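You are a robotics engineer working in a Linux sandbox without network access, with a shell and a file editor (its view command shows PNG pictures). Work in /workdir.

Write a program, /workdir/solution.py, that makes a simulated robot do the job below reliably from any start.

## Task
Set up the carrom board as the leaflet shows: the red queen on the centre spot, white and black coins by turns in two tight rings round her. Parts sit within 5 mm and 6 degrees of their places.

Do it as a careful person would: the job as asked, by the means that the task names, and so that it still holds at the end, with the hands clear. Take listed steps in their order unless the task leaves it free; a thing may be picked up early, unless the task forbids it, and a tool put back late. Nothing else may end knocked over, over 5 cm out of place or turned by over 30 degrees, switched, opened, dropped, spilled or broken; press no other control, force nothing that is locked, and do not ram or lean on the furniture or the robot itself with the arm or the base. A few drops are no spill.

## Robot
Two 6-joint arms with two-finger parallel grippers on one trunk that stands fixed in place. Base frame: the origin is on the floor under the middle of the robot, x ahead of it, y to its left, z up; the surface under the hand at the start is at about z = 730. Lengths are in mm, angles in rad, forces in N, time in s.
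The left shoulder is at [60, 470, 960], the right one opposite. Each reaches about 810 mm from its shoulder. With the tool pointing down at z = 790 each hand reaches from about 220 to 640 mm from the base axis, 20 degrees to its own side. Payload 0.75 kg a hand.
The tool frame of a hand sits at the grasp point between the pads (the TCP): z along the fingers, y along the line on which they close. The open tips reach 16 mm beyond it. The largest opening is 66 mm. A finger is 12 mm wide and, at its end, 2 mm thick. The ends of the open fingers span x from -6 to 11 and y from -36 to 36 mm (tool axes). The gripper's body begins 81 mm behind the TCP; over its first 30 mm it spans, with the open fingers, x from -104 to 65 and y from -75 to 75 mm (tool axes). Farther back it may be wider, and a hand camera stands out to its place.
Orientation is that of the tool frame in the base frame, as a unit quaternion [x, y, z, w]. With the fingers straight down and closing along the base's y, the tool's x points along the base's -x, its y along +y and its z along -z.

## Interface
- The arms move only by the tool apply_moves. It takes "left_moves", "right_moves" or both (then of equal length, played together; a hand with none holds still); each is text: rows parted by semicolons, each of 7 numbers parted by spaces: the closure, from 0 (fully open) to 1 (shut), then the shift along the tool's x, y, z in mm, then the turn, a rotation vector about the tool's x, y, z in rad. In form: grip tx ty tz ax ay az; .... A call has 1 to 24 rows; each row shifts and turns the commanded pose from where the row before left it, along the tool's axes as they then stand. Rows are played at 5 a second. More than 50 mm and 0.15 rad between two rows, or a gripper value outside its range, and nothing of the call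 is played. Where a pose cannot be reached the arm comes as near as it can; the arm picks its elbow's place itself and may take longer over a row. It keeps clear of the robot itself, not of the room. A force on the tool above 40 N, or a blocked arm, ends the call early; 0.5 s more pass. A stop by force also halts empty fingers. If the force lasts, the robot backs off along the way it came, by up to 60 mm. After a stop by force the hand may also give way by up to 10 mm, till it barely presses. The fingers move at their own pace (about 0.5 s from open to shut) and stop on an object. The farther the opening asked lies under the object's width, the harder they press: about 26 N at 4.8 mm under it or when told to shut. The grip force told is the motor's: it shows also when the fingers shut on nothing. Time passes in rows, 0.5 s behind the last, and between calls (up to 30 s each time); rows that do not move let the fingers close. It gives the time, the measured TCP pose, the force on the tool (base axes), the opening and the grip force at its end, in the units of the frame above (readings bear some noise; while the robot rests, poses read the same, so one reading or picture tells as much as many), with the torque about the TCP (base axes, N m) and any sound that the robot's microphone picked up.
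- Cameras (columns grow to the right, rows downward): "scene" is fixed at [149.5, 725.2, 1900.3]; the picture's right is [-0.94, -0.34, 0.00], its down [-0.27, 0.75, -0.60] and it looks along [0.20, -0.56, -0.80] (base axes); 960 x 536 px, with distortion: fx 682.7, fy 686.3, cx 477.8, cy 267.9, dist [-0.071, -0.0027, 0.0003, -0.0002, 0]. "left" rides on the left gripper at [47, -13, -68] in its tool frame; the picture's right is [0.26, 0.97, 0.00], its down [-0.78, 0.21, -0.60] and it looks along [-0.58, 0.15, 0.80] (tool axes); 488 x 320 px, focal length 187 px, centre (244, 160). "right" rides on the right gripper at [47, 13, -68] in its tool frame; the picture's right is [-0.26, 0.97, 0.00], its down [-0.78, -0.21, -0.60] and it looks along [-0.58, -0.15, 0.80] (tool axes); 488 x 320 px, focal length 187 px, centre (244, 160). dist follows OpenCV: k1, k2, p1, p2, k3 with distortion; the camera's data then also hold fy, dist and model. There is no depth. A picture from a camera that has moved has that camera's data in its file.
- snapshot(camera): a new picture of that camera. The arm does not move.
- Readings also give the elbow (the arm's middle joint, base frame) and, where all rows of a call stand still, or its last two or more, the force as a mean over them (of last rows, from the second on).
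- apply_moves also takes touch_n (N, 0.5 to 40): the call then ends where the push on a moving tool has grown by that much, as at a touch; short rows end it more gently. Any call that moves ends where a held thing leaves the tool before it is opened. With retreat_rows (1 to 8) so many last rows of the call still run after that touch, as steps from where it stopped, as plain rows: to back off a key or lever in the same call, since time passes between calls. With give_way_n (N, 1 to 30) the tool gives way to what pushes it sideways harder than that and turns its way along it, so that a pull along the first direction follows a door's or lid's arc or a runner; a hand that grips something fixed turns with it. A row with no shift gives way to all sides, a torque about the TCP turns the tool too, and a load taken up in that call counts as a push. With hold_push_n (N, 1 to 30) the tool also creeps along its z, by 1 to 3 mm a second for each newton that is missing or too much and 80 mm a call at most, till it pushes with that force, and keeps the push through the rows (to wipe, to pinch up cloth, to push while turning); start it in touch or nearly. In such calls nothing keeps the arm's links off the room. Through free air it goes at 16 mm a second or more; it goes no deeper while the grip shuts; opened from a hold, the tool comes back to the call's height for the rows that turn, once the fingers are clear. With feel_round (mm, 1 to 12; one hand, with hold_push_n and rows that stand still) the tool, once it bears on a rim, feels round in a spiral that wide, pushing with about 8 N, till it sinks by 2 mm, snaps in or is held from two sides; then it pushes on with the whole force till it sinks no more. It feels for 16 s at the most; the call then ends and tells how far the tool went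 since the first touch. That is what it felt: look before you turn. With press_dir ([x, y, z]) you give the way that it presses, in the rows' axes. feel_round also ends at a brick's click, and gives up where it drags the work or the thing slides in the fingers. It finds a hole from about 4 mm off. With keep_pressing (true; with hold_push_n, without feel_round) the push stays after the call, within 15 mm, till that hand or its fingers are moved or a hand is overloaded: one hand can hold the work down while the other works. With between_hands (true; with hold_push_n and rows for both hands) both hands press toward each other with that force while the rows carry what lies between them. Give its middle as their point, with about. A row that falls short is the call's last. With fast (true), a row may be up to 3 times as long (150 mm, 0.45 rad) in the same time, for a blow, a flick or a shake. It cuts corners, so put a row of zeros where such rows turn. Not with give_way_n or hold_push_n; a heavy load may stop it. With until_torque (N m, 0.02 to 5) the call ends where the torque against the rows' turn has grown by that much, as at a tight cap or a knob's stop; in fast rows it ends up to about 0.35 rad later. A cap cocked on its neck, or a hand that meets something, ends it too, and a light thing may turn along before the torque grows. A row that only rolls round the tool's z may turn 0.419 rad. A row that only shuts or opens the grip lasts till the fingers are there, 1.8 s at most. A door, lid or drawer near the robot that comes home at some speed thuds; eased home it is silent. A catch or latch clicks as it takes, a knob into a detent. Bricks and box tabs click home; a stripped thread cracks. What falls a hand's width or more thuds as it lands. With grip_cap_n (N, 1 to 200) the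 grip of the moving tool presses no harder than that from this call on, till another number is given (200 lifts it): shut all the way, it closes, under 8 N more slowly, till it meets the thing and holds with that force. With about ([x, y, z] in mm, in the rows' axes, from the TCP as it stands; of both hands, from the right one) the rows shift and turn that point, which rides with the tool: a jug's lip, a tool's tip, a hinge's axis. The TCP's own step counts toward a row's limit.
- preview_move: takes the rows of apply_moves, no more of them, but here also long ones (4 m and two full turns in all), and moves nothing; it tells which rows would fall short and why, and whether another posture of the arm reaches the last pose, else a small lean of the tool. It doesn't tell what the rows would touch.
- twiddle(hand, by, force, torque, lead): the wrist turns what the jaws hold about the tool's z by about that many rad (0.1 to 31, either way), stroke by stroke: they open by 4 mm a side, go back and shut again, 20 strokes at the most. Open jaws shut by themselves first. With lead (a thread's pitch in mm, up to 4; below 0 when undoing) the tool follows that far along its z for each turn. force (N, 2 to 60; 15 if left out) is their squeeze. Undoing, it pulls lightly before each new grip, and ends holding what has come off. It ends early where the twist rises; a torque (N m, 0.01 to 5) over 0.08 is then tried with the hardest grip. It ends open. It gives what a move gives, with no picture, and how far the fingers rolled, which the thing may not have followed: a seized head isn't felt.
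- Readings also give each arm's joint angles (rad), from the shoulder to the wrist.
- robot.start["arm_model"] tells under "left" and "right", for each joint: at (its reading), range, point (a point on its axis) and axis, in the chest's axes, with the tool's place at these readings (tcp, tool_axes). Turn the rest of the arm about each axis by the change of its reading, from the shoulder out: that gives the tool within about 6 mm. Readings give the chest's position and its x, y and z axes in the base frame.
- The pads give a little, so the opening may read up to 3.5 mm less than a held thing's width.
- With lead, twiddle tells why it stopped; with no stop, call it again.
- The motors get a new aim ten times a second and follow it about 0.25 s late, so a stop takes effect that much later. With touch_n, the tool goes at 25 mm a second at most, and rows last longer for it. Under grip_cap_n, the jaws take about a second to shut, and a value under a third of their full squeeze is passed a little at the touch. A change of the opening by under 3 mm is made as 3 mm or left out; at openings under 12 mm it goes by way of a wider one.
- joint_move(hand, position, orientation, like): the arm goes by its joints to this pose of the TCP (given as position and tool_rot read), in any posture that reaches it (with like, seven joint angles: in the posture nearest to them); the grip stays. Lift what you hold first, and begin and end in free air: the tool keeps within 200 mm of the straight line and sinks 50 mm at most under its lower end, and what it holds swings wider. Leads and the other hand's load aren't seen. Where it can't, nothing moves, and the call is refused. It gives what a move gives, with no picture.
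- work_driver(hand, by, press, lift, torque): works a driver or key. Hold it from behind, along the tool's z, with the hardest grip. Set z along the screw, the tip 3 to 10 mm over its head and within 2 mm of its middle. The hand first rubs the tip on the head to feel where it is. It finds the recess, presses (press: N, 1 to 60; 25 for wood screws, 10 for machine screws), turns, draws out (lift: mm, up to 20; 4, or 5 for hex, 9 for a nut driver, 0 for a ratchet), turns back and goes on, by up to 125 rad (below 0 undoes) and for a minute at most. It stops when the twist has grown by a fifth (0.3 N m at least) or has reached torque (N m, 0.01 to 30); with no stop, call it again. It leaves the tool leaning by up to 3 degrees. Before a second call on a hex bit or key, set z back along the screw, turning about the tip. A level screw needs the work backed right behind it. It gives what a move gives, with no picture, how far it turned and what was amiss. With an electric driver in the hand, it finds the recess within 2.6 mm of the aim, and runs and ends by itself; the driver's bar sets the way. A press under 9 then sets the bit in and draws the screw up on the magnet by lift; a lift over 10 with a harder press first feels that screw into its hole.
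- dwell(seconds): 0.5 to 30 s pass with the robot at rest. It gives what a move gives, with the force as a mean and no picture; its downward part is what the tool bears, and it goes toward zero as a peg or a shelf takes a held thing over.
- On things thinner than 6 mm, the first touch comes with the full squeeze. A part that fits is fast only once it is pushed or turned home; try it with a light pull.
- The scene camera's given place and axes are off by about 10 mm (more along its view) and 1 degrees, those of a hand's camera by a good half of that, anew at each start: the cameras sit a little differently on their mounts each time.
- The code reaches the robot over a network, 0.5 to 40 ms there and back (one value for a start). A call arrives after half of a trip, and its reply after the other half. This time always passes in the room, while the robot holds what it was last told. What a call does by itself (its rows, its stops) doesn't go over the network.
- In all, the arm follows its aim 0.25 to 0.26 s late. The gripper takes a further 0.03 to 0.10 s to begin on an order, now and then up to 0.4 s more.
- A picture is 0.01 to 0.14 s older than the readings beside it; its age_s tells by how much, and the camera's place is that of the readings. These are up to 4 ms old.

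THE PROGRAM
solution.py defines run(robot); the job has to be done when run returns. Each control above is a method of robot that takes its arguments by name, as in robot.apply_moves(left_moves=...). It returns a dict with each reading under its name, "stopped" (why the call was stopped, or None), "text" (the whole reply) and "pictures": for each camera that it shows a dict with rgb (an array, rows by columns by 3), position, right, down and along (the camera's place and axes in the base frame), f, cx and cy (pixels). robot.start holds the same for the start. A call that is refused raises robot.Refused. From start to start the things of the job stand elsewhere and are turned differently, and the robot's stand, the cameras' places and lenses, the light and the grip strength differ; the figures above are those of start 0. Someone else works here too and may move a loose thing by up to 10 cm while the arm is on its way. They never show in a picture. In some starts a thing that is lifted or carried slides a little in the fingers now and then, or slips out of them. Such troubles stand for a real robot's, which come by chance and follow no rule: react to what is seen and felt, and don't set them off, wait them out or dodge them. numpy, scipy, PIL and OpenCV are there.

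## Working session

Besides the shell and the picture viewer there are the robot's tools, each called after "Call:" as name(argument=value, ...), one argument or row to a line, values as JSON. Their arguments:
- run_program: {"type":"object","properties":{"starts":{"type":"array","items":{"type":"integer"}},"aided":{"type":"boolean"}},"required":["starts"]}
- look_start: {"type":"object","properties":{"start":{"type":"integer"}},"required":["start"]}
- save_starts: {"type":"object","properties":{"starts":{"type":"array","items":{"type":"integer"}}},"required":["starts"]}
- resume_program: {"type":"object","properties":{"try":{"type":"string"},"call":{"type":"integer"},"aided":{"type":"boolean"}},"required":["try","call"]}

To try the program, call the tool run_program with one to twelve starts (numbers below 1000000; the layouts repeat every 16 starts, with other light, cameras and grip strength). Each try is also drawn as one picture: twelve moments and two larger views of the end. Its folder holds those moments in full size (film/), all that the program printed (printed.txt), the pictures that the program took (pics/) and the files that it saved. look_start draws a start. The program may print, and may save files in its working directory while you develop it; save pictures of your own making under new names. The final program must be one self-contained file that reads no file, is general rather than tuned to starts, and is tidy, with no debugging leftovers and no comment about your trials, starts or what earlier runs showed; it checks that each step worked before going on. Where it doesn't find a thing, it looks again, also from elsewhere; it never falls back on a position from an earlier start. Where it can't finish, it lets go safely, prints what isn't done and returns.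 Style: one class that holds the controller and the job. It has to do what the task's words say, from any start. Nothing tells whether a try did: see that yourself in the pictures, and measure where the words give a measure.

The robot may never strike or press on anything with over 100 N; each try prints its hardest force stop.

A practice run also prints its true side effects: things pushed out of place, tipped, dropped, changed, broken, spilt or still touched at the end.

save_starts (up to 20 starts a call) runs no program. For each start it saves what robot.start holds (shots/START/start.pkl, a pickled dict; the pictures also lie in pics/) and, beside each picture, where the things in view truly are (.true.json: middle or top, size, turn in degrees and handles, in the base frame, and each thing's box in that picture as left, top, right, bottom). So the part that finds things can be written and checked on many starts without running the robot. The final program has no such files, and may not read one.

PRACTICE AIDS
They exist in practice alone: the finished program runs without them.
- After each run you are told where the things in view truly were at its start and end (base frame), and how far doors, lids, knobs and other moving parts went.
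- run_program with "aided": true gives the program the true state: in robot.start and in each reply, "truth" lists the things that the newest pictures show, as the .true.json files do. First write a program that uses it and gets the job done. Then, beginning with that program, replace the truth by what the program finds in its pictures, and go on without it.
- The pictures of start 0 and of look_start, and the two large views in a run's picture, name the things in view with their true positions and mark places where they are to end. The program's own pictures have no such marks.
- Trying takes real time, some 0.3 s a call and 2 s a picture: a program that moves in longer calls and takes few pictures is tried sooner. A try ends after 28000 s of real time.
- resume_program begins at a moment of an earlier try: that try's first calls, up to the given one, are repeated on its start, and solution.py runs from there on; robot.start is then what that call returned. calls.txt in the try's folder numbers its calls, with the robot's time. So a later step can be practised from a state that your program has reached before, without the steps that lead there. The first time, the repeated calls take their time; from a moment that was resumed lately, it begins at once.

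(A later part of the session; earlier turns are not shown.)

```bash
cd /workdir; ls; ls runs | tail -12; wc -l src/p*.py; cat src/lg.sh; grep -n -m20 -E "STOP|RECOVER" runs/032_start137/log.txt | cut -c1-200
```

```text
__pycache__
dev
pics
runs
shots
solution.py
src
start0
tmp
030_start136
030_start137
030_start153
030_start163
030_start197
030_start57
031_start153
032_start137
032_start153
032_start163
032_start56
032_start57
  320 src/p1.py
  362 src/p2.py
  255 src/p3.py
  532 src/p4.py
   33 src/pic.py
 1502 total
#!/bin/bash
# lg.sh run from to
awk -v a=$2 -v b=$3 '$1>=a && $1<=b' /workdir/runs/$1/log.txt | sed -E 's/ +/ /g; s/\[ /[/g; s/ \]/]/g' | cut -c1-${4:-200}
461:349 STOP the right arm: stopped in row 15 (right hand): the held thing left the tool; the commanded [-68.5 -62.8  13.1]
462:349 RECOVER
537:403 STOP the left arm: stopped in row 1 (left hand): the force on the tool passed its limit at 40 N [-135.1  119.8   -6.3]
538:403 RECOVER
545:409 RECOVER
691:518 STOP the right arm: stopped in row 15 (right hand): the force on the tool passed its limit at 4 [  32.5 -425.7  107.7]
692:518 RECOVER
753:560 STOP the right arm: stopped in row 15 (right hand): the force on the tool passed its limit at 4 [  33.6 -425.9  102.6]
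754:560 RECOVER
815:602 STOP the right arm: stopped in row 17 (right hand): the force on the tool passed its limit at 4 [  60.7 -436.   112.4]
816:602 RECOVER
877:644 STOP the right arm: stopped in row 14 (right hand): the force on the tool passed its limit at 4 [  23.5 -420.9   97.6]
878:644 RECOVER
939:686 STOP the right arm: stopped in row 14 (right hand): the force on the tool passed its limit at 4 [  22.  -420.1  107.5]
940:686 RECOVER
1002:729 STOP the right arm: stopped in row 11 (right hand): the force on the tool passed its limit at 4 [ -21.8 -405.9  105.3]
1003:729 RECOVER
1067:774 STOP the right arm: stopped in row 16 (right hand): the force on the tool passed its limit at 4 [  44.7 -429.    96. ]
1068:774 RECOVER
1133:820 STOP the right arm: stopped in row 16 (right hand): the force on the tool passed its limit at 4 [  61.8 -437.3  115.1]
```

```bash
cd /workdir/src; cat p1.py
```

```text
"""Set up a carrom board: the queen in the centre, two rings of coins round her.

All places are in the board's frame (mm): the origin on the centre spot, x away
from the robot, z up.  The hand cameras find their pose from the marks printed
on the board, which corrects the joint readings.  The left hand brings the coins
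on its side to the board.  The right hand sets each coin down a little short of
its place and pushes it home slowly, as coins glide on the board.  The pattern
is inspected after every coin, and one that is off is drawn back by its top.
"""
from collections import Counter
from itertools import combinations, permutations, product
from types import SimpleNamespace

import cv2
import numpy as np
from scipy.spatial.transform import Rotation

HANDS = ("left", "right")
SIDE = {"left": -1, "right": 1}
JOINTS = [0, 1, 3, 4, 5, 6]          # the third of the seven readings is no joint
WAIST, SHOULDER, ELBOW, FOREARM, WRIST = range(5)
FOLDING = np.array([0, -0.5, 1, 0, -0.5, 0])    # joint motion that draws the wrist straight towards the shoulder
FULL_OPEN = 66.0
WRIST_TO_TCP = 199.7
REACH = 587.0                        # shoulder to wrist, with the shoulder near its stop
LEAST_TILT, MOST_TILT = 0.33, 0.72   # of the fingers from the vertical
LEAST_SWING = 0.15                   # of their lean from the arm's direction, for the last joint's stop
TRAVEL_HEIGHT = 42.0
MOST_STEPS, MOST_CALIBRATIONS = 250, 8
PICK_OPENING, NARROW_OPENING, DRAG_OPENING = 44.0, 14.0, 5.0
GRIP_OFFSET, PUSH_OFFSET = 5.5, 23.5     # of a coin's middle ahead of the heel
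STAND_FRONT, STAND_TOP = 215.0, 850.0    # the robot's stand with a margin, base frame
HEEL = np.array([-6.2, 0.0, 17.0])   # lowest edge of the leaning fingers, tool axes

RADIUS, THICKNESS = 15.0, 8.0        # of a coin
RIM, FACE = 12.5, 7.3                # radius and height of the ridge round its face
LEAST_SUPPORT = {"white": 0.45, "black": 0.31, "red": 0.31}    # share of a coin's edges that must show
TOLERANCE = 5.0
PITCH = 30.8                         # between neighbours in the pattern
FRAME_INNER, FRAME_MIDDLE, FRAME_OUTER, FRAME_TOP = 220.0, 235.0, 250.0, 14.0
TRAY_FLOOR = -8.0
POCKETS = np.array([(x, y) for x in (-198, 198) for y in (-198, 198)], float)
RED_DOTS = np.array([(0, 0, 0)] + [(sx * x, sy * y, 0) for x, y in ((154, 124), (124, 154))
                                   for sx in (-1, 1) for sy in (-1, 1)], float)
BLACK_LINE, RED_LINE, RED_EDGE = range(3)
THIN_LINE_SIGHT = 190.0
BOARD_COLOUR = np.array([175.0, 150.0, 108.0])    # in a balanced picture

LAY_BEARING = np.pi / 3              # along a row of the pattern, so the fingers pass between its coins
RING_ROAD = 115.0                    # radius on which coins are carried round the pattern
SIDING = 163.0                       # radius on which they are put aside or handed over
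SIDING_ANGLES = np.radians([146, 123, 168, 102, 189, 210, 231, 252, 273, 294, 315])
PARKING = {"left": np.array([-110.0, 350.0, 90.0]), "right": np.array([-70.0, -260.0, 90.0])}
CALIBRATION = {"left": [(-110, 110, 70), (-70, 120, 60), (-120, 130, 140), (-100, 110, 60), (-160, 60, 80),
                        (-20, 190, 90)],
               "right": [(-40, -110, 60), (-110, -20, 60), (-60, -60, 130), (-110, 100, 60), (-140, -150, 60),
                         (40, -170, 70)]}
LOOKOUTS = np.array([(x, y, 0) for x in (-60, -180) for y in (-480, -330, -130, 60, 200, 330, 480)]
                    + [(70, y, 0) for y in (-480, -330, -150, 180, 330, 480)] + [(-270, -60, 0)], float)

# Rows of the estimated state: per arm the joint offsets, the camera's shift on
# its mount and the joints' play in the present pose; then the robot's base.
OFFSET, MOUNT, PLAY = ({"left": k, "right": k + 3} for k in range(3))
BASE = 6
ARM_SIGMA = [[0.02, 0.025, 0.03, 0.04, 0.04, 0.04], [0.012] * 3 + [7.0] * 3,
             [0.0007, 0.001, 0.001, 0.0015, 0.0015, 0.0015]]
BASE_SIGMA = [1e-5, 1e-5, 0.5, 300.0, 300.0, 1.5]


def turn(vector):
    return cv2.Rodrigues(np.asarray(vector, float))[0]


def rotation_vector(matrix):
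    skew = np.array([matrix[2, 1] - matrix[1, 2], matrix[0, 2] - matrix[2, 0], matrix[1, 0] - matrix[0, 1]]) / 2
    sine = np.linalg.norm(skew) + 1e-12
    return skew / sine * np.arctan2(sine, (np.trace(matrix) - 1) / 2)


def pose(position, rotation):
    result = np.eye(4)
    result[:3, :3], result[:3, 3] = rotation, position
    return result


def pose_from_axes(position, axes):
    return pose(position, Rotation.from_matrix(np.transpose(axes)).as_matrix())


def shifted(frame, step):
    """The frame, turned by step[:3] and shifted by step[3:]."""
    return pose(frame[:3, 3] + step[3:], turn(step[:3]) @ frame[:3, :3])


def step_between(start, end):
    return np.r_[rotation_vector(end[:3, :3] @ start[:3, :3].T), end[:3, 3] - start[:3, 3]]


def transform(frame, points):
    return np.asarray(points, float) @ frame[:3, :3].T + frame[:3, 3]


def heading(angle):
    """Level unit vectors."""
    return np.stack([np.cos(angle), np.sin(angle), np.zeros_like(angle, float)], -1)


SPOKES = heading(np.arange(60) * np.pi / 30)


def at_height(xy, z):
    xy = np.asarray(xy, float)[..., :2]
    return np.concatenate([xy, np.full(xy.shape[:-1] + (1,), z)], -1)


def distance(a, b):
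    """Level distance."""
    return np.linalg.norm(np.asarray(a)[..., :2] - np.asarray(b)[..., :2], axis=-1)


def distance_from_way(point, start, end):
    """Level distance from the straight way between two points."""
    way = (end - start)[:2]
    return distance(point, start[:2] + way * np.clip((point - start)[:2] @ way / (way @ way + 1e-9), 0, 1))


def off_centre(point):
    """The distance from the centre as the square frame measures it."""
    return np.abs(np.asarray(point)[..., :2]).max(-1)


def project(view, camera, points):
    local = (np.asarray(points, float) - camera[:3, 3]) @ camera[:3, :3]
    return view.focal * local[..., :2] / np.maximum(local[..., 2:], 1.0) + view.centre


def on_plane(view, pixels, z):
    rays = at_height((pixels - view.centre) / view.focal, 1.0) @ view.camera[:3, :3].T
    return view.camera[:3, 3] + rays * (z - view.camera[2, 3]) / np.minimum(rays[..., 2:], -1e-3)


def sample(image, pixels):
    pixels = np.asarray(pixels, np.float32)
    return cv2.remap(image, pixels.reshape(-1, pixels.shape[-2], 2), None,
                     cv2.INTER_LINEAR).reshape(pixels.shape[:-1] + image.shape[2:])


def robust_fit(residuals, x, information, scale, noise):
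    """Gauss-Newton against a zero-mean prior, blind to residuals well over scale."""
    for _ in range(4):
        errors = residuals(x)
        jacobian = np.stack([residuals(x + d) - errors for d in 1e-4 * np.eye(len(x))], 1) / 1e-4
        weights = (noise * (1 + (errors / scale) ** 2)) ** -2
        total = jacobian.T @ (weights[:, None] * jacobian) + information
        x = x - np.linalg.solve(total, jacobian.T @ (weights * errors) + information @ x)
    return x, total, residuals(x)


def board_marks():
    """Points on the printed marks, each with its outward normal, its kind and from how far it surely shows."""
    marks = []

    def circle(centre, radius, kind, count, sight=THIN_LINE_SIGHT):
        normals = heading((np.arange(count) + 0.5) * 2 * np.pi / count)
        marks.append((at_height(centre, 0) + radius * normals, normals, np.full(count, kind), np.full(count, sight)))

    def line(start, end, angle, count):
        marks.append((at_height(np.linspace(start, end, count), 0), heading(np.full(count, angle)),
                      np.full(count, BLACK_LINE), np.full(count, THIN_LINE_SIGHT)))

    circle((0, 0), 81.35, BLACK_LINE, 180, np.inf)
    circle((0, 0), 77.0, RED_LINE, 120)
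    for dot in RED_DOTS[1:]:
        circle(dot, 8.45, RED_EDGE, 14, np.inf)
    for k in range(4):
        angle = k * np.pi / 2
        quarter = turn([0, 0, angle])[:2, :2]
        for x in (142, 166):
            line(quarter @ (x, -106), quarter @ (x, 106), angle, 44)
        line(quarter @ (112, 112), quarter @ (160, 160), angle - np.pi / 4, 16)
        circle(quarter @ (93.9, 93.9), 16.65, BLACK_LINE, 24)
    return [np.concatenate(part) for part in zip(*marks)]


def pattern():
    """The places of the leaflet, in the order of laying: from the far side to the near."""
    places = [("red", np.zeros(3))]
    for k in range(6):
        angle = k * np.pi / 3
        places += [("black" if k % 2 else "white", PITCH * heading(angle)),
                   ("white", 2 * PITCH * heading(angle)),
                   ("black", np.sqrt(3) * PITCH * heading(angle + np.pi / 6))]
    places.sort(key=lambda place: (-round(place[1] @ heading(LAY_BEARING)), np.linalg.norm(place[1])))
    return [SimpleNamespace(kind=kind, at=at, repairs=0) for kind, at in places]


def first_estimate():
    """The state and its covariance before anything is seen: exact arms and the board ahead of the robot."""
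    state = np.zeros((7, 6))
    state[BASE, 3:] = -550.0, 100.0, -744.0
    return state, np.diag(np.ravel(ARM_SIGMA * 2 + [BASE_SIGMA]) ** 2)


def new_coin(kind, at, support, tilted=False):
    """A coin as far as it is known: at is the middle of its underside, or of its foot if it is tilted."""
    return SimpleNamespace(kind=kind, at=at, support=support, tilted=tilted)


class Interrupted(Exception):
    """A step was cut short and has to be begun anew."""


class Unfinished(Exception):
    """The job cannot go on."""


class Carrom:
    """Controller and job."""

    def __init__(self, robot):
        self.robot = robot
        self.reading = robot.start
        self.model = robot.start["arm_model"]
        self.chest = np.array(robot.start["chest position"], float)
        self.marks, self.mark_normals, self.mark_kinds, self.mark_sights = board_marks()
        self.state, self.covariance = first_estimate()
        self.flange, self.nominal_mount, self.fingertips = {}, {}, {}
        self.gains = {hand: np.ones(3) for hand in HANDS}
        for hand in HANDS:
            picture = robot.start["pictures"][hand]
            self.flange[hand] = pose_from_axes(self.model[hand]["tcp"], self.model[hand]["tool_axes"])
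            camera = pose_from_axes(picture["position"], [picture[axis] for axis in ("right", "down", "along")])
            self.nominal_mount[hand] = np.linalg.inv(self.forward(hand, self.joints(hand))) @ camera
        self.places, self.coins, self.tried = pattern(), [], []
        self.stock = Counter(place.kind for place in self.places)
        self.last_seen = {kind: np.array([-90.0, -350.0 if kind == "black" else 350.0, 0.0]) for kind in self.stock}
        self.calibrated, self.calibrations_left, self.active = set(), MOST_CALIBRATIONS, "right"
        self.aim = {hand: self.joints(hand) for hand in HANDS}
        self.way = {hand: np.ones(6) for hand in HANDS}
        self.extra_lag = {hand: np.zeros((2, 6)) for hand in HANDS}
        self.command = dict.fromkeys(HANDS)
        self.opening = dict.fromkeys(HANDS, FULL_OPEN)
        self.held = dict.fromkeys(HANDS)

    # ---- Where the hands truly are

    def joints(self, hand):
        return np.array(self.reading[hand + "_joint angles"], float)[JOINTS]

    def true_joints(self, hand):
        return self.joints(hand) + self.state[OFFSET[hand]] + self.state[PLAY[hand]]

    def width(self, hand):
        return self.reading[hand + "_grip_width"]

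    def forward(self, hand, angles):
        """The tool's pose in the base frame at these joint angles."""
        model = self.model[hand]
        frame = pose(self.chest, np.eye(3))
        for angle, joint in zip(angles, JOINTS):
            point = np.array(model["point"][joint])
            rotation = turn(np.array(model["axis"][joint]) * (angle - model["at"][joint]))
            frame = frame @ pose(point - rotation @ point, rotation)
        return frame @ self.flange[hand]

    def base(self):
        return shifted(np.eye(4), self.state[BASE])

    def tool(self, hand, angles=None):
        return self.base() @ self.forward(hand, self.true_joints(hand) if angles is None else angles)

    def heel(self, hand, angles=None):
        return transform(self.tool(hand, angles), HEEL)

    def mount(self, hand):
        return shifted(self.nominal_mount[hand], self.state[MOUNT[hand]])

    def camera(self, hand):
        return self.tool(hand) @ self.mount(hand)

    def loosen(self, row, sigma):
        """Allow for a change in one row of the state."""
        spread = np.zeros(self.state.shape)
        spread[row] = sigma
        self.covariance = self.covariance + np.diag(spread.ravel() ** 2)

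    def fuse(self, view, predict, match, reaches, least, noise=2.0):
        """Kalman update from points of known place that are found in a picture.

        predict() is the camera's pose by the state; match(camera, reach) gives
        the points, their pixels and the directions along which these hold.
        The update is made only if at least so many of them agree.
        """
        prior, state = predict(), self.state
        columns = []
        for nudge in 1e-4 * np.eye(state.size):
            self.state = state + nudge.reshape(state.shape)
            columns.append(step_between(prior, predict()) / 1e-4)
        self.state = state
        jacobian = np.transpose(columns)
        spread = jacobian @ self.covariance @ jacobian.T
        information, step = np.linalg.inv(spread), np.zeros(6)
        for reach in reaches:
            points, pixels, normals = match(shifted(prior, step), reach)
            if len(points) < least:
                return False
            scale = max(0.4, reach / 4)
            step, total, errors = robust_fit(
                lambda x: ((project(view, shifted(prior, x), points) - pixels) * normals).sum(1),
                step, information, scale, min(2 * scale, noise))
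        if (np.abs(errors) < 1.75 * scale).sum() < max(least, len(errors) / 2):
            return False
        gain = self.covariance @ jacobian.T @ information
        for _ in range(3):
            missing = step_between(predict(), shifted(prior, step))
            self.state = self.state + (gain @ missing).reshape(state.shape)
        self.covariance = self.covariance - gain @ (spread - np.linalg.inv(total)) @ gain.T
        self.covariance = (self.covariance + self.covariance.T) / 2
        return True
```

```bash
cd /workdir/src; cat p3.py
```

```text
    # ---- Moving

    @staticmethod
    def orientation(bearing, tilt):
        """Fingers leaning towards bearing, the camera on their far side."""
        return turn([0, 0, bearing]) @ turn([0, np.pi - tilt, 0]) @ turn([0, 0, np.pi])

    def stance(self, hand, angles=None):
        """The hand's pose as x, y, z of its heel, bearing and tilt."""
        tool = self.tool(hand, angles)
        return np.r_[transform(tool, HEEL), np.arctan2(tool[0, 1], -tool[1, 1]), np.arccos(-tool[2, 2])]

    def tool_at(self, stance):
        rotation = self.orientation(*stance[3:])
        return pose(stance[:3] - rotation @ HEEL, rotation)

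    def shoulder(self, hand):
        return transform(self.base(), self.chest + self.model[hand]["point"][1])

    def azimuth(self, hand, point):
        way = point[:2] - self.shoulder(hand)[:2]
        return np.arctan2(way[1], way[0])

    def stretch(self, hand, stance):
        """How far the wrist would be from the shoulder."""
        return np.linalg.norm(transform(self.tool_at(stance), (0, 0, -WRIST_TO_TCP)) - self.shoulder(hand))

    def reach(self, hand):
        return REACH + 200 * min(0.0, self.state[OFFSET[hand], SHOULDER])

    def straight_bearing(self, hand, point):
        """The bearing with which the hand reaches farthest."""
        return self.azimuth(hand, point) + SIDE[hand] * LEAST_SWING

    def least_tilt(self, hand, point, bearing):
        """The least tilt at which the hand reaches a coin at this point, or None."""
        for tilt in np.arange(LEAST_TILT, MOST_TILT + 1e-3, 0.01):
            heel = point - GRIP_OFFSET * heading(bearing)
            if self.stretch(hand, np.r_[heel, bearing, tilt]) < self.reach(hand):
                return tilt
        return None

    def easy_bearing(self, hand, point):
        """Close in, the fingers lean across the arm, or they would line up with the forearm."""
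        across = np.interp(distance(point, self.shoulder(hand)), (280, 600), (1.05, 0.35))
        return self.azimuth(hand, point) + SIDE[hand] * across

    def easy_stance(self, hand, point, tilt=0.0):
        """A stance at this point with the wrist well within its range."""
        bearing = self.easy_bearing(hand, point)
        return np.r_[point, bearing, max(tilt, self.least_tilt(hand, point, bearing) or MOST_TILT)]

    @staticmethod
    def descend_error(error, angles, free):
        """Damped Newton steps on the free joints."""
        angles = np.array(angles, float)
        for _ in range(40):
            now = error(angles)
            if np.abs(now).max() < 0.02:
                break
            jacobian = np.stack([error(angles + d) - now for d in 1e-5 * np.eye(6)[free]], 1) / 1e-5
            step = np.linalg.solve(jacobian.T @ jacobian + 4 * np.eye(len(free)), jacobian.T @ now)
            angles[free] -= step * min(1, 0.3 / np.abs(step).max())
        return angles

    def solve(self, hand, stance, seed=(0.3, 0.3, 1.5, 0.2, 1.0, 2.6)):
        """The true joint angles for a stance, turned or drawn in if it is out of reach."""
        bearing = SIDE[hand] * max(SIDE[hand] * stance[3], SIDE[hand] * self.straight_bearing(hand, stance))
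        goal = self.tool_at(np.r_[stance[:3], bearing, stance[4]])
        outward = transform(goal, (0, 0, -WRIST_TO_TCP)) - self.shoulder(hand)
        goal[:3, 3] -= outward * max(0, 1 - (self.reach(hand) + 3) / np.linalg.norm(outward))
        return self.descend_error(
            lambda angles: step_between(goal, self.tool(hand, angles)) * (200, 200, 200, 1, 1, 1),
            seed, list(range(6)))

    def swing(self, hand, angles, point, keep_shoulder=False):
        """The angles that bring the heel to a point nearby with the fewest and smoothest joints."""
        outward = WRIST if abs(angles[FOREARM]) < 0.5 and angles[ELBOW] < 1.6 else ELBOW
        free = [WAIST, outward] if keep_shoulder else [WAIST, outward, SHOULDER]
        return self.descend_error(lambda q: (self.heel(hand, q) - point)[:len(free)], angles, free)

    def lag(self, hand, angles, way):
        """How far each joint's aim must lie from where friction and load will let it stop.

        A joint that is to stand still is aimed at the middle of its slack,
        but for the shoulder, whose slack is too wide to cross for nothing.
        """
        lever = distance(self.heel(hand, angles), self.shoulder(hand)) / 500
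        rising = np.array([2.5, -5, -2, 3.5, 3.5, 3.5]) / 1000 + self.extra_lag[hand][0]
        falling = np.array([-2.5, -12 - 31 * lever, -13, -3.5, -3.5, -3.5]) / 1000 + self.extra_lag[hand][1]
        still = (rising + falling) / 2
        still[SHOULDER] = rising[SHOULDER] - 0.006
        return np.select([way > 0, way < 0], [rising, falling], still)

    def rows_to(self, hand, goal):
        """Rows that take the commanded pose to goal."""
        step = step_between(self.command[hand], goal)
        count = int(max(np.linalg.norm(step[:3]) / 0.14, np.linalg.norm(step[3:]) / 48)) + 1
        rows = []
        for _ in range(count):
            axes = self.command[hand][:3, :3]
            rows.append(np.r_[step[3:] @ axes, step[:3] @ axes] / count)
            self.command[hand] = shifted(self.command[hand], step / count)
        return rows

    def take_reading(self, hand, reading):
        """Take over the readings after a move, which makes the estimate less sure."""
        moved = np.abs(np.array(reading[hand + "_joint angles"])[JOINTS] - self.joints(hand)).max()
        self.reading = reading
        rows = slice(6 * PLAY[hand], 6 * PLAY[hand] + 6)
        self.state[PLAY[hand]] = self.covariance[rows] = self.covariance[:, rows] = 0
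        self.loosen(PLAY[hand], ARM_SIGMA[2])
        self.loosen(OFFSET[hand], 0.0015 * moved)

    def order(self, hand, control, /, **arguments):
        """Use one of the robot's controls; if it is refused or stopped, the commanded pose is lost."""
        try:
            self.take_reading(hand, control(**arguments))
            trouble = self.reading["stopped"] or ("out of reach" in self.reading["text"] and "a move fell short")
        except self.robot.Refused as refusal:
            trouble = refusal
        if trouble:
            self.command[hand] = None
            raise Interrupted(f"the {hand} arm: {trouble}")

    def play(self, hand, rows):
        closure = 1 - self.opening[hand] / FULL_OPEN
        lines = [" ".join(f"{value:.6f}" for value in (closure, *row)) for row in rows]
        for first in range(0, len(lines), 24):
            self.order(hand, self.robot.apply_moves, **{hand + "_moves": ";".join(lines[first:first + 24])})

    def drive(self, hand, path, learn=True):
        """Run through these true joint angles, each joint aimed past its friction."""
        here = self.true_joints(hand)
        offset = here - self.joints(hand)
        lowest, highest = np.transpose(self.model[hand]["range"])[:, JOINTS] + [[0.004], [-0.004]]
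        rows, travel = [], np.zeros(6)
        for angles in path:
            move = angles - here
            way = np.sign(move) * (np.abs(move) > 2e-4)
            usual = self.lag(hand, angles, way)
            same = way == self.way[hand]
            local = self.aim[hand] - (here - offset) - self.lag(hand, here, self.way[hand])
            local = np.where(same | (way == 0), local, np.clip(local, -0.004, 0.004))
            self.aim[hand] = np.clip(angles - offset + usual + np.exp(-np.abs(move) / 0.02) * local, lowest, highest)
            rows += self.rows_to(hand, self.forward(hand, self.aim[hand]))
            self.way[hand], here, travel = way, angles, move + same * travel
        self.play(hand, rows + [np.zeros(6)])
        # The commanded pose wanders a little with each move, which along the arm shifts the joints far.
        wander = FOLDING * ((self.aim[hand] - self.joints(hand) - usual) @ FOLDING) / (FOLDING @ FOLDING)
        self.aim[hand] = self.aim[hand] - 0.9 * wander
        self.command[hand] = self.forward(hand, self.aim[hand])
        if learn:
            surprise = np.clip(self.aim[hand] - self.joints(hand) - usual, -0.008, 0.008)
            self.extra_lag[hand] += 0.15 * surprise * [travel > 0.015, travel < -0.015]

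    @staticmethod
    def divided(start, end, step):
        count = int(np.max(np.abs(end - start) / step)) + 1
        return list(np.linspace(start, end, count + 1)[1:])

    def route(self, hand, stances):
        """Joint angles along straight lines through these stances."""
        path, here = [self.true_joints(hand)], self.stance(hand)
        for stance in stances:
            for between in self.divided(here, stance, np.array([28, 28, 15, 0.1, 0.08])):
                path += self.divided(path[-1], self.solve(hand, between, path[-1]), 0.11)
            here = stance
        return path[1:]

    def over(self, hand, stance):
        """Stances that lead to this one at a height clear of the frame."""
        here = self.stance(hand)
        start, end = here.copy(), stance.copy()
        start[2], end[2] = max(here[2], TRAVEL_HEIGHT), max(stance[2], TRAVEL_HEIGHT)
        return [start] * int(here[2] < TRAVEL_HEIGHT - 12) + [end] + [stance] * int(stance[2] < TRAVEL_HEIGHT)

    def travel(self, hand, stance):
        self.drive(hand, self.route(hand, self.over(hand, stance)))

    def arrive(self, hand, way, stance, short, height):
        """Follow a way and end short of a stance and above it, where nudges can take over."""
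        path = self.route(hand, way)
        point = stance[:3] - short * heading(stance[3]) + (0, 0, height)
        goal = self.swing(hand, self.solve(hand, stance, path[-1]), point)
        self.drive(hand, path + self.divided(path[-1], goal, 0.05))

    def approach(self, hand, stance, short, height):
        """Arrive from above."""
        above = stance + np.r_[(0, 0, height + 16) - (short + 8) * heading(stance[3]), 0, 0]
        self.arrive(hand, self.over(hand, above), stance, short, height)

    def nudge(self, hand, point, pace=0.025, learn=True):
        """A short, exact move of the heel; the shoulder is spared a slight rise, as it sticks."""
        here = self.true_joints(hand)
        goal = self.swing(hand, here, point)
        if -0.005 < goal[SHOULDER] - here[SHOULDER] < 0:
            goal = self.swing(hand, here, point, keep_shoulder=True)
        self.drive(hand, self.divided(here, goal, pace), learn)

    def relax(self, hand):
        """Let the joints stop pulling, or the hand would spring aside as it leaves what it touches."""
        self.way[hand] = np.zeros(6)
        self.aim[hand] = self.joints(hand) + self.lag(hand, self.true_joints(hand), self.way[hand])
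        self.drive(hand, [self.true_joints(hand)])

    def withdraw(self, hand, short, height):
        """Draw the hand up and back, after taking up the shoulder's slack."""
        here, stance = self.true_joints(hand), self.stance(hand)
        path = [here - slack * np.eye(6)[SHOULDER] for slack in (0.001, 0.002)]
        for fraction in (0.06, 0.13, 0.22, 0.35, 0.6, 1):
            point = stance[:3] + fraction * (-short * heading(stance[3]) + (0, 0, height))
            path.append(self.swing(hand, path[-1], point))
        self.drive(hand, path)

    def set_opening(self, hand, opening):
        self.opening[hand] = opening
        self.play(hand, [np.zeros(6)] * 2)

    def jump(self, hand, stance):
        """Go to a stance by the joints, which also sets the commanded pose anew."""
        angles = self.solve(hand, stance) - self.state[OFFSET[hand]]
        goal = self.forward(hand, angles)
        self.order(hand, self.robot.joint_move, hand=hand, position=goal[:3, 3].tolist(),
                   orientation=Rotation.from_matrix(goal[:3, :3]).as_quat().tolist(),
                   like=np.insert(angles, 2, 0).tolist())
        self.command[hand], self.aim[hand], self.way[hand] = goal, angles, np.zeros(6)

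    def rise(self, hand):
        """Go straight up; if the commanded pose was lost, go on to where it can be set anew."""
        height = self.heel(hand)[2]
        if self.command[hand] is not None:
            self.withdraw(hand, 0, max(5, TRAVEL_HEIGHT - height))
            return
        if height < 70:
            self.command[hand] = self.forward(hand, self.joints(hand))
            self.play(hand, [row for _ in range(4) for row in self.rows_to(
                hand, shifted(self.command[hand], np.array([0, 0, 0, 0, 0, (100 - height) / 4])))])
        self.jump(hand, self.easy_stance(hand, PARKING[hand]))

    def use(self, hand):
        """Give this hand the board to itself."""
        other = HANDS[hand == "left"]
        if other in self.calibrated:
            self.park(other)
        self.active = hand

    def park(self, hand):
        """Take the hand off the board, unless it is high up beside it already."""
        heel = self.heel(hand)
        beside = SIDE[hand] * heel[1] < -300 or distance(heel, PARKING[hand]) < 30
        if not beside or heel[2] < 60:
            self.active = hand
            self.travel(hand, self.easy_stance(hand, PARKING[hand]))
```

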